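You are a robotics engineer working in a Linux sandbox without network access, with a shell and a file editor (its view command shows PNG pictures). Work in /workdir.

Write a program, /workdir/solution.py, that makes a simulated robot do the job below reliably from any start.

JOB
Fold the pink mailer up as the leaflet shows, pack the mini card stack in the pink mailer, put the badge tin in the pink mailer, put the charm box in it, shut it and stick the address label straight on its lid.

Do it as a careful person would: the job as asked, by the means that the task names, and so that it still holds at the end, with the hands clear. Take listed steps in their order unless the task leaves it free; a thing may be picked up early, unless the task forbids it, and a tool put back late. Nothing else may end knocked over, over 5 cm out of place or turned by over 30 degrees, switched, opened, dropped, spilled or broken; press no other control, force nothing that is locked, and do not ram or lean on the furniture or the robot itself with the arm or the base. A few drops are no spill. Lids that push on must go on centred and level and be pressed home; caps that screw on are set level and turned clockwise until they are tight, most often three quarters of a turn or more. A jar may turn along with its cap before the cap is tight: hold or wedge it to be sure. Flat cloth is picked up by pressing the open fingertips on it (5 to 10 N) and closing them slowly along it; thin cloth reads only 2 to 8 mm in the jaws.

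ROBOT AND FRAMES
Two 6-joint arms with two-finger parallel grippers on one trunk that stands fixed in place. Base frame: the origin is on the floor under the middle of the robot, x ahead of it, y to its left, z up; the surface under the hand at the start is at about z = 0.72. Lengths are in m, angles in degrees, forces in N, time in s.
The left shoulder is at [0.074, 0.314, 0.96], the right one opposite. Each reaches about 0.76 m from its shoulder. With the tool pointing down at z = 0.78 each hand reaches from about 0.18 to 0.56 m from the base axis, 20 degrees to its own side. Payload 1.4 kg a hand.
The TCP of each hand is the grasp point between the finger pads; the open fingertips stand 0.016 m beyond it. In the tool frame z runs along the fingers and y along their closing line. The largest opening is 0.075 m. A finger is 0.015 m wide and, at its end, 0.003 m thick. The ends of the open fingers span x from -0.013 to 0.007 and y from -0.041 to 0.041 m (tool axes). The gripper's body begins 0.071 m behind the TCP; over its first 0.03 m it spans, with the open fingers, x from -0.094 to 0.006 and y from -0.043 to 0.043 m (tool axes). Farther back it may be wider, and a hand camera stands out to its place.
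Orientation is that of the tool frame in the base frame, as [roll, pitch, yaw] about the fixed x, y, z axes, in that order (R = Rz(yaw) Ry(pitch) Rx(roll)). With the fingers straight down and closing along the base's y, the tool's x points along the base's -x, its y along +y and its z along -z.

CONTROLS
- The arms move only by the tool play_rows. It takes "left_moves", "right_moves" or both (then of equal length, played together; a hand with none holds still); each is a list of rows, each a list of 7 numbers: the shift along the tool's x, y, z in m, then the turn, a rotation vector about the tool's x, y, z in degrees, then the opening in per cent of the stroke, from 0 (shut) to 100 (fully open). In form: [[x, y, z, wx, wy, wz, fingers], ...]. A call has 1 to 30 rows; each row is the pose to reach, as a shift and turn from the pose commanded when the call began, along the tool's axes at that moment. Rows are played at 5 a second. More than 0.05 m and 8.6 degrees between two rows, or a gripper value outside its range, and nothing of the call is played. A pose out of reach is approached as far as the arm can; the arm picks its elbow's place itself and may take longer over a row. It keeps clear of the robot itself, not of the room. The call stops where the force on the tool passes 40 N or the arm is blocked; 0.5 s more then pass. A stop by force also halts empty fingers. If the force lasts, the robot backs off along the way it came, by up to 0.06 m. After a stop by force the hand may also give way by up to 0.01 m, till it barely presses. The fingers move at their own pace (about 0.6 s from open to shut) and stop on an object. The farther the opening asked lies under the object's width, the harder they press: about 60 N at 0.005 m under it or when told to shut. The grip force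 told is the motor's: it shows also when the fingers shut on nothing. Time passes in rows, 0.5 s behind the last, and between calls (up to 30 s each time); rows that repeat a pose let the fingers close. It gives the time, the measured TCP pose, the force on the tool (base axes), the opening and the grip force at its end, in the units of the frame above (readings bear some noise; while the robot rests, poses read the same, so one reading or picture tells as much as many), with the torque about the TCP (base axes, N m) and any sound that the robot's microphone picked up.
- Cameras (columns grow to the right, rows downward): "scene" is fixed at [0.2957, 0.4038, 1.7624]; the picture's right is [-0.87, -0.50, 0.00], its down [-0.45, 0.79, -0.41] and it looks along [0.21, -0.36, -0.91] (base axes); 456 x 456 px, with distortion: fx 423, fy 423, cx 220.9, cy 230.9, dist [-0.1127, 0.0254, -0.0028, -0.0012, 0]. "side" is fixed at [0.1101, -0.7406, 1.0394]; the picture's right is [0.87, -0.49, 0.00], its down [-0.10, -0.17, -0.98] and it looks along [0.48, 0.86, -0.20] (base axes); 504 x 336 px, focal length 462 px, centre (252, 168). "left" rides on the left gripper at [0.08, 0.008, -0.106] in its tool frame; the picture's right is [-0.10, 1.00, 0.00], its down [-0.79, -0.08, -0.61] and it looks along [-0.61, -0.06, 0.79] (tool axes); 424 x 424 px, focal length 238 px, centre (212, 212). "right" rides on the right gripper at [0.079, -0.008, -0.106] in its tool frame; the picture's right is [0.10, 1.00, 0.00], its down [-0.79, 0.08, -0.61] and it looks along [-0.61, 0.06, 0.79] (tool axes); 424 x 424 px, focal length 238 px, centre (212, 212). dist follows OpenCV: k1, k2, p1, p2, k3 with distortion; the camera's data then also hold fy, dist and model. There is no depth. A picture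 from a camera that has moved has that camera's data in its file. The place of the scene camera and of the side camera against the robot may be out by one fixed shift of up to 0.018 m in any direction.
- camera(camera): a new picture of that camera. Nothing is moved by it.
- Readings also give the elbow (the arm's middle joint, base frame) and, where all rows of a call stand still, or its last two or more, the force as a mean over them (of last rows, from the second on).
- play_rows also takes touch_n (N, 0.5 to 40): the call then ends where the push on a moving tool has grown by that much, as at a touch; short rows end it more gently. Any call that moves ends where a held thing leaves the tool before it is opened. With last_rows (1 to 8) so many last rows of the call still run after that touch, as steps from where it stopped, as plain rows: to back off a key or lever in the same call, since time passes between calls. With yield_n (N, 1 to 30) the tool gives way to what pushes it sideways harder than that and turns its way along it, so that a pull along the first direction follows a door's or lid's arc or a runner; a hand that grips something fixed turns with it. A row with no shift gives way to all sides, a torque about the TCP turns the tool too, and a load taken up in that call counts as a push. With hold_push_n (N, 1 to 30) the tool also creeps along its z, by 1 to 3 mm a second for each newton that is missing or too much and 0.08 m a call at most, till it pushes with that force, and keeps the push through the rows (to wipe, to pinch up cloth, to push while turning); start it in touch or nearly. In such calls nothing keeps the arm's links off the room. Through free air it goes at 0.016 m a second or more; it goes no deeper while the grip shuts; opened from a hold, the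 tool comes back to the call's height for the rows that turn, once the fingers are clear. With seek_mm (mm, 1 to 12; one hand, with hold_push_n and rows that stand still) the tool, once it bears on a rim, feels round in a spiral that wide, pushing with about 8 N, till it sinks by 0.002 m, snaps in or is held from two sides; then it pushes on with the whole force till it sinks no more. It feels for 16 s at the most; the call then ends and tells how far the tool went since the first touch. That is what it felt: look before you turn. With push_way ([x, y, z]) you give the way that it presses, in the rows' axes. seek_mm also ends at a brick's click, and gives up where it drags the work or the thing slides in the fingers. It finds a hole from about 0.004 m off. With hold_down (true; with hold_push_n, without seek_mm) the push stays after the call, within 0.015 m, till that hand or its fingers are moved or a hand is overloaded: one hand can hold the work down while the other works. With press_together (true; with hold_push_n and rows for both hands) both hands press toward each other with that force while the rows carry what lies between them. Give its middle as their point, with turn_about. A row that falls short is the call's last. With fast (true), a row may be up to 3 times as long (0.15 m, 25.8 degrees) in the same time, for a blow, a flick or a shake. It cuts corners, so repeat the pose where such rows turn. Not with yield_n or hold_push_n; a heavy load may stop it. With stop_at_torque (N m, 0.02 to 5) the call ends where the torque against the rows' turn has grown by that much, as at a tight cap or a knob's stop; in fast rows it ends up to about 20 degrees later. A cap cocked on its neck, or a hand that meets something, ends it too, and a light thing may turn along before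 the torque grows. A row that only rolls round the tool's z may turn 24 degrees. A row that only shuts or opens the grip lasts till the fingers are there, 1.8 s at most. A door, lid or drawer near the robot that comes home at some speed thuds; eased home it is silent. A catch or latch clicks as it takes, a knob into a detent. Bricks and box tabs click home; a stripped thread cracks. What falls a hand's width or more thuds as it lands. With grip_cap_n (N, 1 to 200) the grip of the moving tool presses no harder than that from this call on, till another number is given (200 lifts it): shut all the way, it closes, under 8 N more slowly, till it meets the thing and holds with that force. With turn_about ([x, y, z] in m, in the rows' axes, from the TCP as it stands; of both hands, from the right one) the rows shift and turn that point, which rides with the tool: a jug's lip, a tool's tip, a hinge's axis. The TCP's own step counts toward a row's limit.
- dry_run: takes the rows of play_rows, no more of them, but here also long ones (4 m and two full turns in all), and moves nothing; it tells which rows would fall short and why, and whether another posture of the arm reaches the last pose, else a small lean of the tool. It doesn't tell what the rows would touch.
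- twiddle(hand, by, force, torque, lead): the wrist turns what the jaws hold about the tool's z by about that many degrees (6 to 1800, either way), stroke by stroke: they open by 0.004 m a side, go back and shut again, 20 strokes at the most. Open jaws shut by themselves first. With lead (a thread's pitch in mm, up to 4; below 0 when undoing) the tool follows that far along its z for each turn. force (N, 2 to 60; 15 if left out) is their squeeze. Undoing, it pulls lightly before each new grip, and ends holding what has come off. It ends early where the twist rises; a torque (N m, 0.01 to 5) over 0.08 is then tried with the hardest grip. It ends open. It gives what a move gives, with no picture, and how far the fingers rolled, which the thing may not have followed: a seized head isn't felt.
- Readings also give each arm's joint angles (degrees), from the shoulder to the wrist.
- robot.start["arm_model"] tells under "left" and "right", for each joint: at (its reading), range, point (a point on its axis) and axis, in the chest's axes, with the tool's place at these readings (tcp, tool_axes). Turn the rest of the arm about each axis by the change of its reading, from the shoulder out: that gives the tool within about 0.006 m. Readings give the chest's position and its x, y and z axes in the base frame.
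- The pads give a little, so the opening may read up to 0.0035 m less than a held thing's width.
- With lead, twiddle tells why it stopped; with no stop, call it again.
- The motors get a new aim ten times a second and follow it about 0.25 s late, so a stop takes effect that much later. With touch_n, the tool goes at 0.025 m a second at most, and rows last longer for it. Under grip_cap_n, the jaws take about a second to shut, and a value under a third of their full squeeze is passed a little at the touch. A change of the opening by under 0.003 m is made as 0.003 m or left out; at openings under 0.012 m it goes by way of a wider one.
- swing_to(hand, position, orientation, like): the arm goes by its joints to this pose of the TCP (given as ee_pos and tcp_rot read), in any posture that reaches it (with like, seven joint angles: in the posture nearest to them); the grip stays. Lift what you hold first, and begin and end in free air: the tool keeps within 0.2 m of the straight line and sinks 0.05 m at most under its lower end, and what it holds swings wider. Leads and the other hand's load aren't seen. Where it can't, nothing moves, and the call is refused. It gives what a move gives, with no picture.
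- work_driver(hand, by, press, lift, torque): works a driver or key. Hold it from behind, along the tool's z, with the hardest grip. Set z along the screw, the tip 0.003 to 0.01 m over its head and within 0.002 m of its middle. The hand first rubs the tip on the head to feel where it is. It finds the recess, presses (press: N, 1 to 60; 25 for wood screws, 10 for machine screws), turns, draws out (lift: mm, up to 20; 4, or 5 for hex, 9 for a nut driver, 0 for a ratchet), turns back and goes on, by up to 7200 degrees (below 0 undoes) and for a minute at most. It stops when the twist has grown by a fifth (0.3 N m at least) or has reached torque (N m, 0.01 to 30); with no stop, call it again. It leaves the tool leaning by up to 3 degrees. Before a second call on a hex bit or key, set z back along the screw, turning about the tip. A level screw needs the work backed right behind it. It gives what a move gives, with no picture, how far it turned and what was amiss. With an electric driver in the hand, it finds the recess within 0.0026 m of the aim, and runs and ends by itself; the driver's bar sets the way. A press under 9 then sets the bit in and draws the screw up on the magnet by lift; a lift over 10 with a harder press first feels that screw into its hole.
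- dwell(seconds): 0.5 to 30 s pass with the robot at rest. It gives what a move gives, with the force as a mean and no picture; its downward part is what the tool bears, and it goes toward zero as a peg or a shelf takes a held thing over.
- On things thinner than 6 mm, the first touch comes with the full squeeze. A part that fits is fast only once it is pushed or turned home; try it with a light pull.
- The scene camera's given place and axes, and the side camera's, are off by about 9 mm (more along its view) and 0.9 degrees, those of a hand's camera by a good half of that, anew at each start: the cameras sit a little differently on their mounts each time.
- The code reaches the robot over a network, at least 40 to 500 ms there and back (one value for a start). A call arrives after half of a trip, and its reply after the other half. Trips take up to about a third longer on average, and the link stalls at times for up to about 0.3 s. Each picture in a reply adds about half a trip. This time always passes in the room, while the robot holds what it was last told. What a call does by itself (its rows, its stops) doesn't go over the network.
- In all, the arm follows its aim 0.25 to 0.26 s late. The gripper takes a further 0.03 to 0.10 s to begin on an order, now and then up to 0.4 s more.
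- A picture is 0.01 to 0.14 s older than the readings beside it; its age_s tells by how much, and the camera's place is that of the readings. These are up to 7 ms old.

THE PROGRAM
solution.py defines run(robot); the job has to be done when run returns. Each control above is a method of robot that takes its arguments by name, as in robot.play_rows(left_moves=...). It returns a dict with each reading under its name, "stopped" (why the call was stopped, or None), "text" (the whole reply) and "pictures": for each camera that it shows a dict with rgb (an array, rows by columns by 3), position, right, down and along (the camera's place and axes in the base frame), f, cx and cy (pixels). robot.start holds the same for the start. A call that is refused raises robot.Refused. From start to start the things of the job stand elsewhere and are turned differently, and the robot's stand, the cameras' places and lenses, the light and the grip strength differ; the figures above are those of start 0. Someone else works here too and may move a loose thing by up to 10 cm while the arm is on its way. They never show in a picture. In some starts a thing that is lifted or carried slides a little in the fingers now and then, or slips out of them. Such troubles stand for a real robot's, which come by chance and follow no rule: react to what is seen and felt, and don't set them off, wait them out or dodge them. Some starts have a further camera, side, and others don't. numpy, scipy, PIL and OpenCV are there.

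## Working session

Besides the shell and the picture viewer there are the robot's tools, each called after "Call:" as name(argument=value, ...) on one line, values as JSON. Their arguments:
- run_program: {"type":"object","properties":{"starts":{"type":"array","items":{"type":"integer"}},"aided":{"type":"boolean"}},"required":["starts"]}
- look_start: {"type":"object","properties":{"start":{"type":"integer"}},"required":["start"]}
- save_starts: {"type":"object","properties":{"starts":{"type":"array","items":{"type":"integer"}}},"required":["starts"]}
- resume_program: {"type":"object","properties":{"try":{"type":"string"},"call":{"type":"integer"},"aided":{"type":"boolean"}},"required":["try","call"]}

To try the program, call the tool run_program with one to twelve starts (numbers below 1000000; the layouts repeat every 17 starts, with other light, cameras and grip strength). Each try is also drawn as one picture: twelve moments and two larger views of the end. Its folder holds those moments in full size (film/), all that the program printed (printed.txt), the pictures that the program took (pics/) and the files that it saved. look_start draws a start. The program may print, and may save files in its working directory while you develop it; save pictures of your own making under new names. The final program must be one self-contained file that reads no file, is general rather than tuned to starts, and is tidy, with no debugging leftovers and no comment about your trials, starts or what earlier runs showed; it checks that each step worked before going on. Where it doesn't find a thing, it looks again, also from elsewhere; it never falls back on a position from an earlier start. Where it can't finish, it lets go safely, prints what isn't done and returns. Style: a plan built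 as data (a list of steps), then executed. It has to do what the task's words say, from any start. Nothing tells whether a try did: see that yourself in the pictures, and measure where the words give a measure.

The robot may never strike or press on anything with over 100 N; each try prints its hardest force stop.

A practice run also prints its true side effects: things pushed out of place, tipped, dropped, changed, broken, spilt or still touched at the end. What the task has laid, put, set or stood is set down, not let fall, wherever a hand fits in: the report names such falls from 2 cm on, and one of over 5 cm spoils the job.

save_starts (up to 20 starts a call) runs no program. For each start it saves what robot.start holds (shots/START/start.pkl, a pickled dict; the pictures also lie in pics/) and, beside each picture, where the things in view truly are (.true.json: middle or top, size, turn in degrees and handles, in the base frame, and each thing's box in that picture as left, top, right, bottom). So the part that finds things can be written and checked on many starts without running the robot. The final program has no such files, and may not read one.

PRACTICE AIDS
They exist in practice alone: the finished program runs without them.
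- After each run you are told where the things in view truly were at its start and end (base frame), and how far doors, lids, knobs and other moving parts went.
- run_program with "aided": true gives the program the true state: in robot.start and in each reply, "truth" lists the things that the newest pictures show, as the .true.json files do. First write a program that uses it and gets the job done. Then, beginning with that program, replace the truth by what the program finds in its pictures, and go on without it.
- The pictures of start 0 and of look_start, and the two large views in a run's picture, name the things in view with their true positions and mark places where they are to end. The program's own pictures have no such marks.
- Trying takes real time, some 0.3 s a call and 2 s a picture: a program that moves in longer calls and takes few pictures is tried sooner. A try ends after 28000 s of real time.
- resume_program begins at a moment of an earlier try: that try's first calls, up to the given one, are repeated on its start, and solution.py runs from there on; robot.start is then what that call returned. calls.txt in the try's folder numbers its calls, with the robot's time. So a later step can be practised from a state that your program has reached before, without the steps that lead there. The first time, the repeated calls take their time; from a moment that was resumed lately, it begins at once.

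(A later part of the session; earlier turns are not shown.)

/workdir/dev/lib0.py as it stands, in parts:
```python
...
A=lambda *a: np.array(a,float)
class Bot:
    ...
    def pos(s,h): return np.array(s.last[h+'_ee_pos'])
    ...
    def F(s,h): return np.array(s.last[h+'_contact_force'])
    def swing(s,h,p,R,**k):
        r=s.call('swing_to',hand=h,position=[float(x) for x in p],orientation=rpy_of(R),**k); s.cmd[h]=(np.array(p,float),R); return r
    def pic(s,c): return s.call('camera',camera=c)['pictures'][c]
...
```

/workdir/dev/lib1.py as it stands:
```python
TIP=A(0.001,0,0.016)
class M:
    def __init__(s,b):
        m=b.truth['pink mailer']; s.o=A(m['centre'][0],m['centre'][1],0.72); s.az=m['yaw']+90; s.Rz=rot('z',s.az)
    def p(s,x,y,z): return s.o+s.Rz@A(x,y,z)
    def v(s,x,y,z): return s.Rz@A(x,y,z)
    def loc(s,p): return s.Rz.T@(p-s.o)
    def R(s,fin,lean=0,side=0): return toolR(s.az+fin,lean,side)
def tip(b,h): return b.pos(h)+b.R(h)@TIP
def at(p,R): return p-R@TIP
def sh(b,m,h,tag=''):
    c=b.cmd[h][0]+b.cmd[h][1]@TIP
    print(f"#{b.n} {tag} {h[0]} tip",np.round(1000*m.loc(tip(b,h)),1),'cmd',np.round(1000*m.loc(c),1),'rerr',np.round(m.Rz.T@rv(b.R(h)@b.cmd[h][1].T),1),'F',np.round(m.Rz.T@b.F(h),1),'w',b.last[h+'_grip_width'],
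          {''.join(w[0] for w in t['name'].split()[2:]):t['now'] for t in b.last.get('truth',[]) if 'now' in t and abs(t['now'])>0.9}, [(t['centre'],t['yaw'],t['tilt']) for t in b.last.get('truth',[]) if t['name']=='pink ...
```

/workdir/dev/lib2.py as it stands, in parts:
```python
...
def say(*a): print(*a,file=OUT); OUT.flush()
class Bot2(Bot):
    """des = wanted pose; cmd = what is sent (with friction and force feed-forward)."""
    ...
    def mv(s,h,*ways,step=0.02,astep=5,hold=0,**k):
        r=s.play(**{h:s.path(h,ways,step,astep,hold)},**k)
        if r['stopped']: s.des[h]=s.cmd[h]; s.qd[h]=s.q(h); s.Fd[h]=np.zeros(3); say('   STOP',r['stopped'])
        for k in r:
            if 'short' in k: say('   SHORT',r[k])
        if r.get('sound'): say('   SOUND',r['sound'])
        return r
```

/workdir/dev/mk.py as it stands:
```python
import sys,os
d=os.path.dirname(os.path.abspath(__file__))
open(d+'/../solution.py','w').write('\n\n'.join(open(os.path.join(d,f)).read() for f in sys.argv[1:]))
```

```bash
cd /workdir && for s in 6 23 40; do cat runs/021_start$s/out.txt; done; ls runs/021_start40/pics | tr '\n' ' '
```

```text
/workdir/runs/021_start6
A
hold [-0.0015  0.1323 -0.0015] [ 0.7  0.4 20.6]
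#6 t10.3 down u151.2 z-2.0 F4.2,10.8 [0.379, 0.035, 0.721] 0 {'lwt': 0.7}
#7 t12.2 in u133.9 z-1.1 F6.9,7.6 [0.379, 0.035, 0.721] 0 {'lwt': 0.7}
#8 t14.8 flick u144.1 z6.9 F-2.2,-1.4 [0.379, 0.035, 0.721] 0 {'row': 0.6, 'rwt': 1.0, 'riw': 0.8, 'lwt': 0.7}
#9 t16.6 in2 u129.3 z-0.6 F3.3,1.6 [0.379, 0.035, 0.721] 0 {'rwt': 1.0, 'riw': 0.8, 'lwt': 0.7}
#11 t18.7 up* u126.8 z27.4 F0.4,0.6 [0.379, 0.035, 0.724] 2 {'row': 7.6, 'rwt': 4.7, 'riw': 4.2, 'lfe': 1.4, 'low': 1.4, 'lwt': 0.7, 'lbe': 1.4}
#15 t20.5 lift* u121.6 z33.9 F1.3,0.6 [0.379, 0.035, 0.724] 1 {'row': 9.4, 'rwt': 7.5, 'riw': 6.9, 'lfe': 1.4, 'low': 1.3, 'lwt': 0.7, 'lbe': 1.4}
#19 t23.2 lift* u116.0 z48.7 F2.7,-2.0 [0.379, 0.035, 0.725] 3 {'row': 12.3, 'rwt': 8.3, 'riw': 7.6, 'lfe': 2.4, 'low': 2.5, 'lwt': 0.7, 'lbe': 2.4}
#23 t25.9 lift* u106.6 z63.7 F3.0,-1.2 [0.379, 0.035, 0.725] 3 {'row': 16.6, 'rwt': 12.1, 'riw': 11.1, 'lfe': 2.4, 'low': 2.5, 'lwt': 0.7, 'lbe': 2.4}
#27 t28.6 lift* u95.5 z79.4 F3.1,-1.8 [0.379, 0.035, 0.726] 3 {'row': 25.6, 'rwt': 11.4, 'riw': 10.5, 'lfe': 2.5, 'low': 2.6, 'lwt': 0.7, 'lbe': 2.5}
#31 t31.5 lift* u78.9 z95.6 F1.2,-2.0 [0.379, 0.036, 0.73] 6 {'row': 32.6, 'rwt': 8.9, 'riw': 8.0, 'lfe': 5.4, 'low': 5.8, 'lwt': 0.7, 'lbe': 5.4}
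#34 t35.6 off* u153.3 z16.6 F-1.2,1.7 [0.379, 0.035, 0.721] 0 {'row': 12.7, 'rwt': 0.8, 'riw': 1.0, 'lfe': 1.4, 'lwt': 0.7, 'lbe': 1.4}
/workdir/runs/021_start23
B
hold [-0.0052  0.0693  0.0017] [ 0.6  2.  17.8]
#6 t8.7 down u151.7 z-1.9 F3.9,11.3 [0.379, 0.035, 0.721] 0 {}
#7 t10.4 in u128.8 z-0.7 F6.0,4.9 [0.379, 0.035, 0.721] 0 {}
#8 t12.5 flick u142.1 z6.1 F-1.7,-1.1 [0.379, 0.035, 0.721] 0 {'row': 0.6, 'rwt': 1.1, 'riw': 0.9}
#9 t14.2 in2 u129.1 z-1.3 F5.4,4.4 [0.379, 0.035, 0.721] 0 {'row': 0.4, 'rwt': 1.1, 'riw': 0.9}
#11 t16.1 up* u123.1 z25.9 F1.5,1.6 [0.379, 0.035, 0.721] 0 {'row': 9.4, 'rwt': 7.1, 'riw': 6.5}
#12 t19.3 90 u47.8 z31.7 F11.3,4.4 [0.375, 0.039, 0.721] 0 {'row': 24.0, 'rwt': 71.7, 'riw': 11.4}
#12 t19.3 held u47.8 z31.7 F11.3,4.4 [0.375, 0.039, 0.721] 0 {'row': 24.0, 'rwt': 71.7, 'riw': 11.4}
#13 t20.5 rel u59.5 z27.8 F0.1,-1.4 [0.375, 0.039, 0.721] 0 {'row': 17.8, 'rwt': 53.5, 'riw': 11.5}
#15 t27.3 held u7.6 z38.2 F1.9,1.1 [0.374, 0.039, 0.721] 0 {'row': 15.4, 'rwt': 127.4, 'riw': 15.5}
#16 t28.5 rel u57.0 z27.4 F-0.1,0.1 [0.374, 0.039, 0.721] 0 {'row': 7.5, 'rwt': 83.3, 'riw': 9.0}
#18 t40.3 held u0.1 z38.8 F3.1,0.8 [0.374, 0.039, 0.721] 0 {'row': 14.5, 'rwt': 131.0, 'riw': 14.3}
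#19 t41.5 rel u56.1 z28.5 F-0.4,0.2 [0.374, 0.039, 0.721] 0 {'row': 7.2, 'rwt': 86.1, 'riw': 8.8}
#21 t63.3 held u-0.0 z39.3 F2.1,2.3 [0.374, 0.039, 0.721] 0 {'row': 15.2, 'rwt': 131.2, 'riw': 13.9}
#22 t64.5 rel u57.3 z28.0 F-0.2,-0.1 [0.374, 0.039, 0.721] 0 {'row': 6.3, 'rwt': 84.4, 'riw': 8.6}
#24 t96.3 held u0.4 z40.6 F1.9,0.9 [0.374, 0.039, 0.721] 0 {'row': 14.8, 'rwt': 130.2, 'riw': 13.7}
#25 t97.5 rel u58.0 z28.3 F-1.1,-0.7 [0.374, 0.039, 0.721] 0 {'row': 6.3, 'rwt': 83.3, 'riw': 8.5}
#28 t159.8 held u0.7 z39.3 F1.5,1.3 [0.374, 0.038, 0.721] 0 {'row': 14.8, 'rwt': 131.3, 'riw': 13.9}
#29 t161.1 rel u57.6 z28.5 F-0.9,-1.7 [0.374, 0.038, 0.721] 0 {'row': 6.8, 'rwt': 85.0, 'riw': 8.7}
#32 t223.7 held u0.1 z38.3 F0.9,0.9 [0.374, 0.038, 0.721] 0 {'row': 15.1, 'rwt': 132.3, 'riw': 13.8}
#33 t225.0 rel u56.6 z30.4 F-1.6,-1.4 [0.374, 0.038, 0.721] 0 {'row': 6.4, 'rwt': 87.4, 'riw': 8.5}
/workdir/runs/021_start40
C
hold [-0.0011  0.1333 -0.0013] [ 1.8 -0.7 19.6]
#6 t9.7 down u152.0 z-1.7 F4.7,11.7 [0.379, 0.035, 0.721] 0 {'lwt': 0.7}
#7 t11.5 in u128.4 z-0.9 F5.4,5.7 [0.379, 0.035, 0.721] 0 {'lwt': 0.7}
#8 t13.8 flick u140.4 z6.3 F-1.4,-1.5 [0.379, 0.035, 0.721] 0 {'row': 0.4, 'rwt': 1.0, 'riw': 0.8, 'lwt': 0.7}
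#9 t15.6 in2 u129.0 z-1.2 F4.8,3.4 [0.379, 0.035, 0.721] 0 {'rwt': 1.0, 'riw': 0.8, 'lwt': 0.7}
#11 t17.5 up* u123.2 z26.2 F2.0,1.4 [0.379, 0.035, 0.722] 0 {'row': 9.2, 'rwt': 6.5, 'riw': 5.9, 'lfe': 0.4, 'low': 0.4, 'lwt': 0.7, 'lbe': 0.4}
#13 t19.5 free* u119.2 z30.6 F-0.8,1.5 [0.378, 0.046, 0.722] 0 {'row': -0.4, 'rwt': 0.6, 'riw': 0.7, 'lfe': 0.6, 'low': 0.6, 'lwt': 0.8, 'liw': 0.3, 'lbe': 0.7}
#17 t21.0 lift* u110.9 z36.8 F-1.0,1.2 [0.378, 0.046, 0.722] 0 {'row': -0.4, 'rwt': 0.6, 'riw': 0.7, 'lfe': 0.6, 'low': 0.6, 'lwt': 0.8, 'liw': 0.3, 'lbe': 0.7}
#21 t23.6 lift* u106.6 z52.5 F-0.4,-1.2 [0.378, 0.046, 0.722] 0 {'row': -0.4, 'rwt': 0.6, 'riw': 0.7, 'lfe': 0.6, 'low': 0.6, 'lwt': 0.8, 'liw': 0.3, 'lbe': 0.7}
#25 t25.9 lift* u96.9 z67.8 F0.5,-0.3 [0.378, 0.046, 0.722] 0 {'row': -0.4, 'rwt': 0.6, 'riw': 0.7, 'lfe': 0.6, 'low': 0.6, 'lwt': 0.8, 'liw': 0.3, 'lbe': 0.7}
#29 t28.2 lift* u85.9 z83.3 F1.4,0.2 [0.378, 0.046, 0.722] 0 {'row': -0.4, 'rwt': 0.6, 'riw': 0.7, 'lfe': 0.6, 'low': 0.6, 'lwt': 0.8, 'liw': 0.3, 'lbe': 0.7}
#33 t30.8 lift* u70.8 z98.9 F0.6,-1.0 [0.378, 0.046, 0.722] 0 {'row': -0.4, 'rwt': 0.6, 'riw': 0.7, 'lfe': 0.6, 'low': 0.6, 'lwt': 0.8, 'liw': 0.3, 'lbe': 0.7}
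#36 t34.6 off* u146.9 z17.1 F-0.2,1.0 [0.378, 0.046, 0.722] 0 {'row': -0.4, 'rwt': 0.6, 'riw': 0.7, 'lfe': 0.6, 'low': 0.6, 'lwt': 0.8, 'liw': 0.3, 'lbe': 0.7}
000_left.json 000_left.png 000_right.json 000_right.png 000_scene.json 000_scene.png 000_side.json 000_side.png 014_side.json 014_side.png 016_side.json 016_side.png 018_scene.json 018_scene.png 019_left.json 019_left.png 020_side.json 020_side.png 022_scene.json 022_scene.png 023_left.json 023_left.png 024_side.json 024_side.png 026_scene.json 026_scene.png 027_left.json 027_left.png 028_side.json 028_side.png 030_scene.json 030_scene.png 031_left.json 031_left.png 032_side.json 032_side.png 034_scene.json 034_scene.png 035_left.json 035_left.png 036_side.json 036_side.png 038_scene.json 038_scene.png 039_side.json 039_side.png 
```

```bash
cd /workdir
cat > dev/e13.py <<'EOF'
def run(robot):
    b=Bot2(robot); t0=time.time(); m=M(b)
    import os; st=int(os.getcwd().split('start')[-1])
    roll,lean={6:(8,0),23:(14,0),40:(20,0),57:(14,20)}[st]; say(roll,lean)
    H,W='left','right'
    RL=m.R(30,-10,0)
    b.swing(H,at(m.p(0.025,0.04,0.03),RL),RL)
    b.mv(H,(at(m.p(0.025,0.04,0.010),RL),RL,100),step=0.008)
    b.mv(H,(at(m.p(0.025,0.04,-0.003),RL),RL),(None,None,None,(0,0,-20)),step=0.004); say('hold',m.loc(tip(b,H)),b.F(H))
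    off=A(-0.005 if lean<0 else 0.007 if lean>0 else 0.001,0.0375,0.016)
    U=A(-1,0,0); V=A(0,1,0); hinge=0.0515; L=0.062
    def pr(tag,cam=False):
        if cam or not any('front wall' in t['name'] for t in b.last.get('truth',[])): b.pic('side'); tag+='*'
        t=m.loc(b.pos(W)+b.R(W)@off); F=m.Rz.T@b.F(W); mm=b.truth['pink mailer']
        say(f"#{b.n} {tag} u{1000*(t@U-hinge):.1f} v{1000*t@V:.0f} z{1000*t[2]:.1f} F{F@U:.1f},{F[2]:.1f}",mm['yaw'],b.truth['front wall']['now'])
        return t@U-hinge,t[2]
    def P(u,v,z,fi=0,fd=0,rl=roll):
        R=m.R(90,lean,-rl); return (m.p(*(U*(hinge+u)+V*v+A(0,0,z)))-R@off,R,100,m.v(*(-U*fi+A(0,0,-fd))))
    v0,v1=-0.035,-0.07
    p,R,_,_=P(L+0.014,v0,0.03); b.swing(W,p,R)
    b.mv(W,P(L+0.014,v0,0.008),step=0.008); b.mv(W,P(L+0.014,v0,-0.007),step=0.004); _,z0=pr('down')
    for f in (1,2.5,4):
        b.mv(W,P(L+0.010,v0,z0,0,2),P(L,v1,z0,f,2),step=0.008); pr('in f%g'%f)
        for v in (v0,v1,v0):
            b.mv(W,P(L,v,z0,f,2),step=0.008); pr('slide')
        a=b.truth['front wall']['now']
        if a>3: break
        b.mv(W,P(L+0.014,v0,z0+0.004),P(L+0.014,v0,z0,0,2),step=0.008)
    else:
        b.pic('right'); return
    for rl in (roll+8,roll+16):
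        for v in (v1,v0):
            b.mv(W,P(L-0.004,v,z0+0.001,f,1,rl),step=0.008); pr('roll%d'%rl)
    b.pic('right'); b.pic('side')
EOF
python3 dev/mk.py lib0.py kin.py lib1.py lib2.py e13.py
```

```text
(no output)
```

Call:
run_program(starts=[6,23,40,57], aided=true)

```text
start 6: the program crashed; ended at 6 s after 4 calls; force stops 0; side effects: swap box back is still touched; picture: runs/022_start6/film.png
truly, at the start (base frame, m): pink mailer middle [0.379, 0.035, 0.721], turned -98.0 degrees; mini card stack middle [0.535, 0.41, 0.734], turned 20.0 degrees; pink mailer inside top [0.383, 0.034, 0.723], turned -98.0 degrees; badge tin middle [0.579, 0.329, 0.734], turned 6.0 degrees; charm box middle [0.576, 0.234, 0.734], turned 11.0 degrees; address label middle [0.458, -0.385, 0.795], turned -66.0 degrees; pink mailer right front ear middle [0.284, -0.061, 0.721], turned to -0.0 degrees (shut 90.0, open 0.0); pink mailer front wall middle [0.297, 0.046, 0.721], turned to 0.0 degrees (shut 90.0, open 0.0); pink mailer right outer wall middle [0.363, -0.084, 0.721], turned to -0.0 degrees (shut 90.0, open 0.0); pink mailer right wall top middle [0.358, -0.118, 0.721], turned to -0.0 degrees (shut 90.0, open 0.0); pink mailer right inner wall middle [0.354, -0.152, 0.721], turned to -0.0 degrees (shut 90.0, open 0.0); pink mailer right back ear middle [0.445, -0.082, 0.721], turned to 0.0 degrees (shut 90.0, open 0.0); pink mailer back wall middle [0.461, 0.024, 0.721], turned to -0.0 degrees (shut 90.0, open 0.0); pink mailer left front ear middle [0.312, 0.152, 0.721], turned to -0.0 degrees (shut 90.0, open 0.0); pink mailer left outer wall middle [0.395, 0.154, 0.721], turned to -0.0 degrees (shut 90.0, open 0.0); pink mailer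 right lid wing middle [0.528, -0.086, 0.721], turned to 0.0 degrees (shut 90.0, open 0.0)
truly, at the end (base frame, m): pink mailer middle [0.379, 0.035, 0.722], turned -98.0 degrees; mini card stack middle [0.535, 0.41, 0.734], turned 20.0 degrees; pink mailer inside top [0.383, 0.034, 0.723], turned -98.0 degrees; badge tin middle [0.579, 0.329, 0.734], turned 6.0 degrees; charm box middle [0.576, 0.234, 0.734], turned 11.0 degrees; address label middle [0.458, -0.385, 0.795], turned -66.0 degrees; pink mailer back wall middle [0.461, 0.024, 0.721], turned to 0.0 degrees (shut 90.0, open 0.0); pink mailer left outer wall middle [0.395, 0.154, 0.722], turned to 0.0 degrees (shut 90.0, open 0.0); pink mailer left back ear middle [0.474, 0.131, 0.721], turned to 0.0 degrees (shut 90.0, open 0.0); pink mailer left wall top middle [0.399, 0.188, 0.722], turned to -0.0 degrees (shut 90.0, open 0.0); pink mailer front wall middle [0.297, 0.046, 0.722], turned to -0.0 degrees (shut 90.0, open 0.0); pink mailer left front ear middle [0.312, 0.152, 0.722], turned to -0.0 degrees (shut 90.0, open 0.0); pink mailer left inner wall middle [0.404, 0.222, 0.722], turned to -0.0 degrees (shut 90.0, open 0.0); pink mailer left lid wing middle [0.555, 0.112, 0.722], turned to 0.0 degrees (shut 90.0, open 0.0); pink mailer lid middle [0.542, 0.013, 0.722], turned to -0.0 degrees (shut 90.0, open 0.0); pink mailer right back ear middle [0.445, -0.082, 0.721], turned to 0.0 degrees (shut 90.0, open 0.0)
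truly, parts that move: pink mailer right front ear turns from 90 (shut) to 0 (open) degrees: -0 at the start, -0 to -0 on the way, -0 at the end; pink mailer front wall turns from 90 (shut) to 0 (open) degrees: 0 at the start, 0 to 0 on the way, -0 at the end; pink mailer right outer wall turns from 90 (shut) to 0 (open) degrees: -0 at the start, -0 to -0 on the way, -0 at the end; pink mailer right wall top turns from 90 (shut) to 0 (open) degrees: -0 at the start, -0 to -0 on the way, -0 at the end; pink mailer right inner wall turns from 90 (shut) to 0 (open) degrees: -0 at the start, -0 to -0 on the way, -0 at the end; pink mailer right back ear turns from 90 (shut) to 0 (open) degrees: 0 at the start, 0 to 0 on the way, 0 at the end; pink mailer back wall turns from 90 (shut) to 0 (open) degrees: -0 at the start, -0 to -0 on the way, 0 at the end; pink mailer left front ear turns from 90 (shut) to 0 (open) degrees: -0 at the start, -0 to -0 on the way, -0 at the end
Traceback (most recent call last):
  File "solution.py", line 178, in run
    p,R,_,_=P(L+0.014,v0,0.03); b.swing(W,p,R)
                                ~~~~~~~^^^^^^^
  File "solution.py", line 133, in swing
    r=Bot.swing(s,h,p,R,**k); s.des[h]=s.cmd[h]; s.qd[h]=s.ch[h].ik(p,R,s.q(h))[0]; s.sg[h]=np.zeros(6); s.Fd[h]=np.zeros(3); return r
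  File "solution.py", line 30, in swing
    r=s.call('swing_to',hand=h,position=[float(x) for x in p],orientation=rpy_of(R),**k); s.cmd[h]=(np.array(p,float),R); return r
  File "solution.py", line 20, in call
    r=getattr(s.r,name)(**k); s.n+=1
Refused: it found no way there; nothing moved

start 23: the program crashed; ended at 5 s after 4 calls; force stops 0; side effects: swap box back is still touched; picture: runs/022_start23/film.png
truly, at the start (base frame, m): pink mailer middle [0.379, 0.035, 0.721], turned -98.0 degrees; mini card stack middle [0.535, 0.41, 0.734], turned 20.0 degrees; pink mailer inside top [0.383, 0.034, 0.723], turned -98.0 degrees; badge tin middle [0.579, 0.329, 0.734], turned 6.0 degrees; charm box middle [0.576, 0.234, 0.734], turned 11.0 degrees; address label middle [0.458, -0.385, 0.795], turned -66.0 degrees; pink mailer right front ear middle [0.284, -0.061, 0.721], turned to -0.0 degrees (shut 90.0, open 0.0); pink mailer front wall middle [0.297, 0.046, 0.721], turned to 0.0 degrees (shut 90.0, open 0.0); pink mailer right outer wall middle [0.363, -0.084, 0.721], turned to -0.0 degrees (shut 90.0, open 0.0); pink mailer right wall top middle [0.358, -0.118, 0.721], turned to -0.0 degrees (shut 90.0, open 0.0); pink mailer right inner wall middle [0.354, -0.152, 0.721], turned to -0.0 degrees (shut 90.0, open 0.0); pink mailer right back ear middle [0.445, -0.082, 0.721], turned to 0.0 degrees (shut 90.0, open 0.0); pink mailer back wall middle [0.461, 0.024, 0.721], turned to -0.0 degrees (shut 90.0, open 0.0); pink mailer left front ear middle [0.312, 0.152, 0.721], turned to -0.0 degrees (shut 90.0, open 0.0); pink mailer left outer wall middle [0.395, 0.154, 0.721], turned to -0.0 degrees (shut 90.0, open 0.0); pink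 mailer right lid wing middle [0.528, -0.086, 0.721], turned to 0.0 degrees (shut 90.0, open 0.0)
truly, at the end (base frame, m): pink mailer middle [0.379, 0.035, 0.722], turned -98.0 degrees; mini card stack middle [0.535, 0.41, 0.734], turned 20.0 degrees; pink mailer inside top [0.383, 0.034, 0.723], turned -98.0 degrees; badge tin middle [0.579, 0.329, 0.734], turned 6.0 degrees; charm box middle [0.576, 0.234, 0.734], turned 11.0 degrees; address label middle [0.458, -0.385, 0.795], turned -66.0 degrees; pink mailer back wall middle [0.461, 0.024, 0.721], turned to 0.0 degrees (shut 90.0, open 0.0); pink mailer left outer wall middle [0.395, 0.154, 0.722], turned to 0.0 degrees (shut 90.0, open 0.0); pink mailer left back ear middle [0.474, 0.131, 0.721], turned to 0.0 degrees (shut 90.0, open 0.0); pink mailer left wall top middle [0.399, 0.188, 0.722], turned to -0.0 degrees (shut 90.0, open 0.0); pink mailer front wall middle [0.297, 0.046, 0.722], turned to -0.0 degrees (shut 90.0, open 0.0); pink mailer left front ear middle [0.312, 0.152, 0.722], turned to -0.0 degrees (shut 90.0, open 0.0); pink mailer left inner wall middle [0.404, 0.222, 0.722], turned to -0.0 degrees (shut 90.0, open 0.0); pink mailer lid middle [0.542, 0.013, 0.722], turned to -0.0 degrees (shut 90.0, open 0.0); pink mailer left lid wing middle [0.555, 0.112, 0.722], turned to 0.0 degrees (shut 90.0, open 0.0); pink mailer right back ear middle [0.445, -0.082, 0.721], turned to 0.0 degrees (shut 90.0, open 0.0)
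truly, parts that move: pink mailer right front ear turns from 90 (shut) to 0 (open) degrees: -0 at the start, -0 to -0 on the way, -0 at the end; pink mailer front wall turns from 90 (shut) to 0 (open) degrees: 0 at the start, 0 to 0 on the way, -0 at the end; pink mailer right outer wall turns from 90 (shut) to 0 (open) degrees: -0 at the start, -0 to -0 on the way, -0 at the end; pink mailer right wall top turns from 90 (shut) to 0 (open) degrees: -0 at the start, -0 to -0 on the way, -0 at the end; pink mailer right inner wall turns from 90 (shut) to 0 (open) degrees: -0 at the start, -0 to -0 on the way, -0 at the end; pink mailer right back ear turns from 90 (shut) to 0 (open) degrees: 0 at the start, 0 to 0 on the way, 0 at the end; pink mailer back wall turns from 90 (shut) to 0 (open) degrees: -0 at the start, -0 to -0 on the way, 0 at the end; pink mailer left front ear turns from 90 (shut) to 0 (open) degrees: -0 at the start, -0 to -0 on the way, -0 at the end
Traceback (most recent call last):
  File "solution.py", line 178, in run
    p,R,_,_=P(L+0.014,v0,0.03); b.swing(W,p,R)
                                ~~~~~~~^^^^^^^
  File "solution.py", line 133, in swing
    r=Bot.swing(s,h,p,R,**k); s.des[h]=s.cmd[h]; s.qd[h]=s.ch[h].ik(p,R,s.q(h))[0]; s.sg[h]=np.zeros(6); s.Fd[h]=np.zeros(3); return r
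  File "solution.py", line 30, in swing
    r=s.call('swing_to',hand=h,position=[float(x) for x in p],orientation=rpy_of(R),**k); s.cmd[h]=(np.array(p,float),R); return r
  File "solution.py", line 20, in call
    r=getattr(s.r,name)(**k); s.n+=1
Refused: it found no way there; nothing moved

start 40: the program crashed; ended at 6 s after 4 calls; force stops 0; side effects: swap box back is still touched; picture: runs/022_start40/film.png
truly, at the start (base frame, m): pink mailer middle [0.379, 0.035, 0.721], turned -98.0 degrees; mini card stack middle [0.535, 0.41, 0.734], turned 20.0 degrees; pink mailer inside top [0.383, 0.035, 0.723], turned -98.0 degrees; badge tin middle [0.579, 0.329, 0.734], turned 6.0 degrees; charm box middle [0.576, 0.234, 0.734], turned 11.0 degrees; address label middle [0.458, -0.384, 0.795], turned -66.0 degrees; pink mailer right front ear middle [0.284, -0.061, 0.721], turned to -0.0 degrees (shut 90.0, open 0.0); pink mailer front wall middle [0.297, 0.046, 0.721], turned to 0.0 degrees (shut 90.0, open 0.0); pink mailer right outer wall middle [0.363, -0.084, 0.721], turned to -0.0 degrees (shut 90.0, open 0.0); pink mailer right wall top middle [0.358, -0.118, 0.721], turned to -0.0 degrees (shut 90.0, open 0.0); pink mailer right inner wall middle [0.354, -0.152, 0.721], turned to -0.0 degrees (shut 90.0, open 0.0); pink mailer right back ear middle [0.445, -0.082, 0.721], turned to 0.0 degrees (shut 90.0, open 0.0); pink mailer back wall middle [0.461, 0.024, 0.721], turned to -0.0 degrees (shut 90.0, open 0.0); pink mailer left front ear middle [0.312, 0.153, 0.721], turned to -0.0 degrees (shut 90.0, open 0.0); pink mailer left outer wall middle [0.395, 0.154, 0.721], turned to -0.0 degrees (shut 90.0, open 0.0); pink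 mailer right lid wing middle [0.528, -0.086, 0.721], turned to 0.0 degrees (shut 90.0, open 0.0)
truly, at the end (base frame, m): pink mailer middle [0.379, 0.035, 0.722], turned -98.0 degrees; mini card stack middle [0.535, 0.41, 0.734], turned 20.0 degrees; pink mailer inside top [0.383, 0.035, 0.723], turned -98.0 degrees; badge tin middle [0.579, 0.329, 0.734], turned 6.0 degrees; charm box middle [0.576, 0.234, 0.734], turned 11.0 degrees; address label middle [0.458, -0.384, 0.795], turned -66.0 degrees; pink mailer back wall middle [0.461, 0.024, 0.721], turned to 0.0 degrees (shut 90.0, open 0.0); pink mailer left outer wall middle [0.395, 0.154, 0.722], turned to 0.0 degrees (shut 90.0, open 0.0); pink mailer left back ear middle [0.474, 0.131, 0.721], turned to 0.0 degrees (shut 90.0, open 0.0); pink mailer left wall top middle [0.399, 0.189, 0.722], turned to -0.0 degrees (shut 90.0, open 0.0); pink mailer front wall middle [0.297, 0.046, 0.722], turned to -0.0 degrees (shut 90.0, open 0.0); pink mailer left front ear middle [0.312, 0.153, 0.722], turned to -0.0 degrees (shut 90.0, open 0.0); pink mailer left inner wall middle [0.404, 0.222, 0.722], turned to -0.0 degrees (shut 90.0, open 0.0); pink mailer lid middle [0.542, 0.013, 0.722], turned to -0.0 degrees (shut 90.0, open 0.0); pink mailer left lid wing middle [0.555, 0.113, 0.722], turned to 0.0 degrees (shut 90.0, open 0.0); pink mailer right back ear middle [0.445, -0.082, 0.721], turned to 0.0 degrees (shut 90.0, open 0.0)
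truly, parts that move: pink mailer right front ear turns from 90 (shut) to 0 (open) degrees: -0 at the start, -0 to -0 on the way, -0 at the end; pink mailer front wall turns from 90 (shut) to 0 (open) degrees: 0 at the start, 0 to 0 on the way, -0 at the end; pink mailer right outer wall turns from 90 (shut) to 0 (open) degrees: -0 at the start, -0 to -0 on the way, -0 at the end; pink mailer right wall top turns from 90 (shut) to 0 (open) degrees: -0 at the start, -0 to -0 on the way, -0 at the end; pink mailer right inner wall turns from 90 (shut) to 0 (open) degrees: -0 at the start, -0 to -0 on the way, -0 at the end; pink mailer right back ear turns from 90 (shut) to 0 (open) degrees: 0 at the start, 0 to 0 on the way, 0 at the end; pink mailer back wall turns from 90 (shut) to 0 (open) degrees: -0 at the start, -0 to -0 on the way, 0 at the end; pink mailer left front ear turns from 90 (shut) to 0 (open) degrees: -0 at the start, -0 to -0 on the way, -0 at the end
Traceback (most recent call last):
  File "solution.py", line 178, in run
    p,R,_,_=P(L+0.014,v0,0.03); b.swing(W,p,R)
                                ~~~~~~~^^^^^^^
  File "solution.py", line 133, in swing
    r=Bot.swing(s,h,p,R,**k); s.des[h]=s.cmd[h]; s.qd[h]=s.ch[h].ik(p,R,s.q(h))[0]; s.sg[h]=np.zeros(6); s.Fd[h]=np.zeros(3); return r
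  File "solution.py", line 30, in swing
    r=s.call('swing_to',hand=h,position=[float(x) for x in p],orientation=rpy_of(R),**k); s.cmd[h]=(np.array(p,float),R); return r
  File "solution.py", line 20, in call
    r=getattr(s.r,name)(**k); s.n+=1
Refused: it found no way there; nothing moved

start 57: the program ran to its end; ended at 33 s after 22 calls; force stops 0; side effects: swap box is still touched; swap box back is still touched; picture: runs/022_start57/film.png
truly, at the start (base frame, m): pink mailer middle [0.379, 0.035, 0.721], turned -98.0 degrees; mini card stack middle [0.535, 0.41, 0.734], turned 20.0 degrees; pink mailer inside top [0.383, 0.035, 0.723], turned -98.0 degrees; badge tin middle [0.579, 0.329, 0.734], turned 6.0 degrees; charm box middle [0.576, 0.234, 0.734], turned 11.0 degrees; address label middle [0.458, -0.384, 0.795], turned -66.0 degrees; pink mailer right front ear middle [0.284, -0.061, 0.721], turned to -0.0 degrees (shut 90.0, open 0.0); pink mailer right outer wall middle [0.363, -0.084, 0.721], turned to -0.0 degrees (shut 90.0, open 0.0); pink mailer front wall middle [0.297, 0.046, 0.721], turned to 0.0 degrees (shut 90.0, open 0.0); pink mailer right wall top middle [0.358, -0.118, 0.721], turned to -0.0 degrees (shut 90.0, open 0.0); pink mailer right inner wall middle [0.354, -0.152, 0.721], turned to -0.0 degrees (shut 90.0, open 0.0); pink mailer right back ear middle [0.445, -0.082, 0.721], turned to 0.0 degrees (shut 90.0, open 0.0); pink mailer back wall middle [0.461, 0.024, 0.721], turned to -0.0 degrees (shut 90.0, open 0.0); pink mailer left front ear middle [0.312, 0.153, 0.721], turned to -0.0 degrees (shut 90.0, open 0.0); pink mailer left outer wall middle [0.395, 0.154, 0.721], turned to -0.0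 degrees (shut 90.0, open 0.0); pink mailer right lid wing middle [0.528, -0.086, 0.721], turned to 0.0 degrees (shut 90.0, open 0.0)
truly, at the end (base frame, m): pink mailer middle [0.379, 0.035, 0.722], turned -97.0 degrees; mini card stack middle [0.535, 0.41, 0.734], turned 20.0 degrees; pink mailer inside top [0.383, 0.034, 0.723], turned -97.0 degrees; badge tin middle [0.579, 0.329, 0.734], turned 6.0 degrees; charm box middle [0.576, 0.234, 0.734], turned 11.0 degrees; address label middle [0.458, -0.384, 0.795], turned -66.0 degrees; pink mailer right front ear middle [0.284, -0.062, 0.722], turned to -0.0 degrees (shut 90.0, open 0.0); pink mailer front wall middle [0.297, 0.045, 0.722], turned to -0.0 degrees (shut 90.0, open 0.0); pink mailer back wall middle [0.461, 0.024, 0.721], turned to 0.1 degrees (shut 90.0, open 0.0); pink mailer left outer wall middle [0.394, 0.154, 0.722], turned to 0.0 degrees (shut 90.0, open 0.0); pink mailer left back ear middle [0.474, 0.131, 0.722], turned to 0.0 degrees (shut 90.0, open 0.0); pink mailer right outer wall middle [0.363, -0.084, 0.722], turned to 0.0 degrees (shut 90.0, open 0.0); pink mailer left wall top middle [0.399, 0.188, 0.722], turned to -0.0 degrees (shut 90.0, open 0.0); pink mailer left front ear middle [0.312, 0.152, 0.722], turned to -0.0 degrees (shut 90.0, open 0.0); pink mailer right wall top middle [0.359, -0.119, 0.722], turned to -0.0 degrees (shut 90.0, open 0.0); pink mailer left inner wall middle [0.403, 0.222, 0.722], turned to -0.0 degrees (shut 90.0, open 0.0)
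truly, parts that move: pink mailer right front ear turns from 90 (shut) to 0 (open) degrees: -0 at the start, -0 to -0 on the way, -0 at the end; pink mailer right outer wall turns from 90 (shut) to 0 (open) degrees: -0 at the start, -0 to -0 on the way, 0 at the end; pink mailer front wall turns from 90 (shut) to 0 (open) degrees: 0 at the start, 0 to 0 on the way, -0 at the end; pink mailer right wall top turns from 90 (shut) to 0 (open) degrees: -0 at the start, -0 to -0 on the way, -0 at the end; pink mailer right inner wall turns from 90 (shut) to 0 (open) degrees: -0 at the start, -0 to -0 on the way, -0 at the end; pink mailer right back ear turns from 90 (shut) to 0 (open) degrees: 0 at the start, 0 to 0 on the way, 0 at the end; pink mailer back wall turns from 90 (shut) to 0 (open) degrees: -0 at the start, -0 to 0.1 on the way, 0.1 at the end; pink mailer left front ear turns from 90 (shut) to 0 (open) degrees: -0 at the start, -0 to -0 on the way, -0 at the end
```

```bash
cd /workdir && for s in 6 23 40 57; do cat runs/022_start$s/out.txt; done
```

```text
8 0
hold [ 0.0238  0.038  -0.0005] [ 0.6  1.9 20. ]
14 0
hold [ 0.024   0.0377 -0.0005] [ 0.4  1.9 19.3]
20 0
hold [ 0.0234  0.0375 -0.0004] [ 0.   1.8 19.2]
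14 20
hold [ 0.0228  0.0378 -0.0006] [ 1.8  1.2 19.5]
#6 down u75.3 v-37 z3.5 F1.1,11.4 -98.0 -0.0
#7 in f1 u65.5 v-59 z4.3 F0.7,-0.8 -97.0 -0.0
#8 slide u68.1 v-58 z3.1 F2.3,7.6 -97.0 -0.0
#9 slide u65.5 v-63 z4.4 F-0.0,-0.4 -97.0 -0.0
#10 slide u67.8 v-61 z3.1 F1.4,9.0 -97.0 -0.0
#12 in f2.5 u65.1 v-63 z4.2 F1.8,-0.9 -97.0 -0.0
#13 slide u67.1 v-61 z2.9 F2.8,8.6 -97.0 -0.0
#14 slide u64.9 v-63 z4.3 F1.4,-0.3 -97.0 -0.0
#15 slide u67.3 v-61 z3.1 F2.8,10.1 -97.0 -0.0
#17 in f4 u64.7 v-63 z4.3 F1.1,-0.9 -97.0 -0.0
#18 slide u66.4 v-61 z3.1 F4.0,11.0 -97.0 -0.0
#19 slide u64.3 v-63 z4.2 F2.9,3.7 -97.0 -0.0
#20 slide u66.3 v-61 z3.2 F2.9,8.4 -97.0 -0.0
```

```bash
cd /workdir && grep -l dry_run dev/*.py; cat dev/e7.py 2>/dev/null | head -60; grep -h -i -m3 "short" runs/01*/printed.txt | head -12; for g in osmesa egl; do MUJOCO_GL=$g timeout 60 python3 -c "
import mujoco,time
m=mujoco.MjModel.from_xml_string('<mujoco><worldbody><light pos=\"0 0 1\"/><geom size=\".1\"/></worldbody></mujoco>'); d=mujoco.MjData(m); mujoco.mj_forward(m,d)
r=mujoco.Renderer(m,424,424); t=time.time(); r.update_scene(d); x=r.render(); print('$g ok',x.mean(),time.time()-t)
t=time.time(); r.update_scene(d); x=r.render(); print(time.time()-t)" 2>&1 | tail -2; done
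```

```text
dev/e7.py
def run(robot):
    b=Bot(robot); m=M(b)
    def dry(h,p,R):
        rows=b.rows(h,[(p,R,0)])
        try: r=robot.dry_run(**{h+'_moves':rows}); return r['text']
        except robot.Refused as e: return 'REF '+str(e)
    off=A(0.007,0,0.016)
    W='right'
    out=open('dry.txt','w')
    R=toolR(90); b.swing(W,A(0.33,-0.1,0.80),R)
    for fin in (90,120,150,170):
        for x in (0.28,0.24,0.20,0.16):
            R=toolR(fin,9); t=dry(W,A(x,0,0.745),R); print(fin,x,t,file=out)
    print('pairs',file=out)
    for finL in (0,90-180+0,60,-150):
        b.swing(W,A(0.33,-0.25,0.80),toolR(0))
        b.swing('left',A(0.35,0.05,0.76),toolR(finL))
        for fin in (0,-60,90,150):
            b.swing(W,A(0.35,-0.22,0.76),toolR(fin if fin<130 else 130))
            R=toolR(fin)
            rows=b.rows(W,[(A(0.35,y,0.76),R,0) for y in np.arange(-0.2,0.031,0.01)])
            r=robot.dry_run(right_moves=rows); print('L',finL,'R',fin,r['text'],file=out)
    print(r.keys())
dict_keys(['stopped', 'text', 'right hand would fall short', 'truth', 'pictures'])
                                        ^^^^^^^^^^^^^^^^
AttributeError: 'NoneType' object has no attribute 'glGetError'
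                         ^^^^^^^^^^^^^^^^^^^^^^^^^^^^^^
AttributeError: 'NoneType' object has no attribute 'eglQueryString'
```

```bash
cd /workdir && f=$(ls runs/*/dry.txt | tail -1); echo $f; cut -c1-330 $f | head -50
```

```text
runs/014_start6/dry.txt
90 0.28 every row is in reach
90 0.24 every row is in reach
90 0.2 right hand would fall short: row 1 (row 1: the arm would meet the robot's body; short by 0.037 m and 2.0 degrees; no clear posture reaches the last pose from here; it does with the tool turned by [0.0, 30.0, 5.0] degrees about the base axes)
90 0.16 right hand would fall short: row 1 (row 1: the arm would meet the robot's body; short by 0.082 m and 4.0 degrees; no clear posture reaches the last pose from here)
120 0.28 every row is in reach
120 0.24 right hand would fall short: row 1 (row 1: the arm would meet the robot's body; short by 0.027 m and 6.0 degrees; no clear posture reaches the last pose from here; it does with the tool turned by [4.0, 14.0, 2.0] degrees about the base axes)
120 0.2 right hand would fall short: row 1 (row 1: the arm would meet the robot's body; short by 0.068 m and 12.0 degrees; no clear posture reaches the last pose from here)
120 0.16 right hand would fall short: row 1 (row 1: the arm would meet the robot's body; short by 0.105 m and 17.0 degrees; no clear posture reaches the last pose from here)
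150 0.28 every row is in reach
150 0.24 right hand would fall short: row 1 (row 1: the arm would meet the robot's body; short by 0.042 m and 17.0 degrees; no clear posture reaches the last pose from here; it does with the tool turned by [-8.0, 29.0, 3.0] degrees about the base axes)
150 0.2 right hand would fall short: row 1 (row 1: the arm would meet the robot's body; short by 0.082 m and 29.0 degrees; no clear posture reaches the last pose from here)
150 0.16 right hand would fall short: row 1 (row 1: the arm would meet the robot's body; short by 0.117 m and 34.0 degrees; no clear posture reaches the last pose from here)
170 0.28 every row is in reach
170 0.24 right hand would fall short: row 1 (row 1: the arm would meet the robot's body; short by 0.047 m and 25.0 degrees; no clear posture reaches the last pose from here; it does with the tool turned by [-8.0, 12.0, 2.0] degrees about the base axes)
170 0.2 right hand would fall short: row 1 (row 1: the arm would meet the robot's body; short by 0.087 m and 40.0 degrees; no clear posture reaches the last pose from here)
170 0.16 right hand would fall short: row 1 (row 1: the arm would meet the robot's body; short by 0.122 m and 48.0 degrees; no clear posture reaches the last pose from here)
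pairs
L 0 R 0 right hand would fall short: row 12, 13, 14, 15, 16, 17, 18, 19, 20, 21, 22, 23, 24 (row 12: the arm would meet the other arm; short by 0.01 m and 0.0 degrees; no clear posture reaches the last pose from here)
L 0 R -60 right hand would fall short: row 16, 17, 18, 19, 20, 21, 22, 23, 24 (row 16: the arm would meet the other arm; short by 0.005 m and 0.0 degrees; no clear posture reaches the last pose from here; it does with the tool turned by [29.0, -8.0, 0.0] degrees about the base axes)
L 0 R 90 right hand would fall short: row 10, 11, 12, 13, 14, 15, 16, 17, 18, 19, 20, 21, 22, 23, 24 (row 10: the arm would meet the other arm; short by 0.01 m and 0.0 degrees; no clear posture reaches the last pose from here; it does with the tool turned by [-21.0, -21.0, 0.0] degrees about the base axes)
L 0 R 150 right hand would fall short: row 1, 2, 3, 4, 14, 15, 16, 17, 18, 19, 20, 21, 22, 23, 24 (row 1: joint 6 at its end (1 is at the shoulder); short by 0.005 m and 7.0 degrees; no clear posture reaches the last pose from here; it does with the tool turned by [13.0, -8.0, 0.0] degrees about the base axes)
L -90 R 0 right hand would fall short: row 11, 12, 13, 14, 15, 16, 17, 18, 19, 20, 21, 22, 23, 24 (row 11: the arm would meet the other arm; short by 0.012 m and 0.0 degrees; no clear posture reaches the last pose from here)
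L -90 R -60 right hand would fall short: row 13, 14, 15, 16, 17, 18, 19, 20, 21, 22, 23, 24 (row 13: the arm would meet the other arm; short by 0.01 m and 0.0 degrees; no clear posture reaches the last pose from here)
L -90 R 90 right hand would fall short: row 3, 4, 5, 6, 7, 8, 9, 10, 11, 12, 13, 14, 15, 16, 17, 18, 19, 20, 21, 22, 23, 24 (row 3: the arm would meet the other arm; short by 0.005 m and 0.0 degrees; no clear posture reaches the last pose from here)
L -90 R 150 right hand would fall short: row 1, 2, 3, 4, 6, 7, 8, 9, 10, 11, 12, 13, 14, 15, 16, 17, 18, 19, 20, 21, 22, 23, 24 (row 1: joint 6 at its end (1 is at the shoulder); short by 0.005 m and 7.0 degrees; no clear posture reaches the last pose from here; it does with the tool turned by [-29.0, -8.0, 0.0] degrees about th
L 60 R 0 right hand would fall short: row 16, 17, 18, 19, 20, 21, 22, 23, 24 (row 16: the arm would meet the other arm; short by 0.005 m and 0.0 degrees; no clear posture reaches the last pose from here)
L 60 R -60 right hand would fall short: row 19, 20, 21, 22, 23, 24 (row 19: the arm would meet the other arm; short by 0.009 m and 0.0 degrees; no clear posture reaches the last pose from here; it does with the tool turned by [26.0, 15.0, 0.0] degrees about the base axes)
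L 60 R 90 right hand would fall short: row 12, 13, 14, 15, 16, 17, 18, 19, 20, 21, 22, 23, 24 (row 12: the arm would meet the other arm; short by 0.006 m and 0.0 degrees; no clear posture reaches the last pose from here; it does with the tool turned by [0.0, -30.0, 0.0] degrees about the base axes)
L 60 R 150 right hand would fall short: row 1, 2, 3, 4, 14, 15, 16, 17, 18, 19, 20, 21, 22, 23, 24 (row 1: joint 6 at its end (1 is at the shoulder); short by 0.005 m and 7.0 degrees; no clear posture reaches the last pose from here; it does with the tool turned by [4.0, -14.0, 0.0] degrees about the base axes)
L -150 R 0 right hand would fall short: row 14, 15, 16, 17, 18, 19, 20, 21, 22, 23, 24 (row 14: the arm would meet the other arm; short by 0.01 m and 0.0 degrees; no clear posture reaches the last pose from here; it does with the tool turned by [21.0, 21.0, 0.0] degrees about the base axes)
L -150 R -60 right hand would fall short: row 14, 15, 16, 17, 18, 19, 20, 21, 22, 23, 24 (row 14: the arm would meet the other arm; short by 0.007 m and 0.0 degrees; no clear posture reaches the last pose from here; it does with the tool turned by [8.0, 29.0, 0.0] degrees about the base axes)
L -150 R 90 right hand would fall short: row 8, 9, 10, 11, 12, 13, 14, 15, 16, 17, 18, 19, 20, 21, 22, 23, 24 (row 8: the arm would meet the other arm; short by 0.011 m and 0.0 degrees; no clear posture reaches the last pose from here; it does with the tool turned by [21.0, 21.0, 0.0] degrees about the base axes)
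L -150 R 150 right hand would fall short: row 1, 2, 3, 4, 7, 8, 9, 10, 11, 12, 13, 14, 15, 16, 17, 18, 19, 20, 21, 22, 23, 24 (row 1: joint 6 at its end (1 is at the shoulder); short by 0.005 m and 7.0 degrees; no clear posture reaches the last pose from here)
```

```bash
cd /workdir && python3 - <<'EOF'
import cv2,numpy as np
ims=[]
for f in ('runs/021_start6/pics/'+x for x in sorted(__import__('os').listdir('runs/021_start6/pics')) if x.endswith('side.png')): ims.append(f)
print(ims)
a=cv2.imread(ims[4]); b=cv2.imread('runs/022_start57/pics/'+[x for x in sorted(__import__('os').listdir('runs/022_start57/pics')) if x.endswith('side.png')][-1])
c=cv2.imread('runs/022_start57/pics/'+[x for x in sorted(__import__('os').listdir('runs/022_start57/pics')) if x.endswith('right.png')][-1])
g=lambda im:(255*(im/255.)**0.6).astype('uint8')
top=np.hstack([cv2.resize(g(a),None,fx=1.5,fy=1.5,interpolation=cv2.INTER_CUBIC),cv2.resize(g(b),None,fx=1.5,fy=1.5,interpolation=cv2.INTER_CUBIC)])
c=cv2.resize(g(c),None,fx=1.3,fy=1.3); bot=np.zeros((c.shape[0],top.shape[1],3),'uint8'); bot[:,:c.shape[1]]=c
cv2.imwrite('v/a.png',np.vstack([top,bot]))
EOF
```

```text
['runs/021_start6/pics/000_side.png', 'runs/021_start6/pics/014_side.png', 'runs/021_start6/pics/018_side.png', 'runs/021_start6/pics/022_side.png', 'runs/021_start6/pics/026_side.png', 'runs/021_start6/pics/030_side.png', 'runs/021_start6/pics/034_side.png', 'runs/021_start6/pics/037_side.png']
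```

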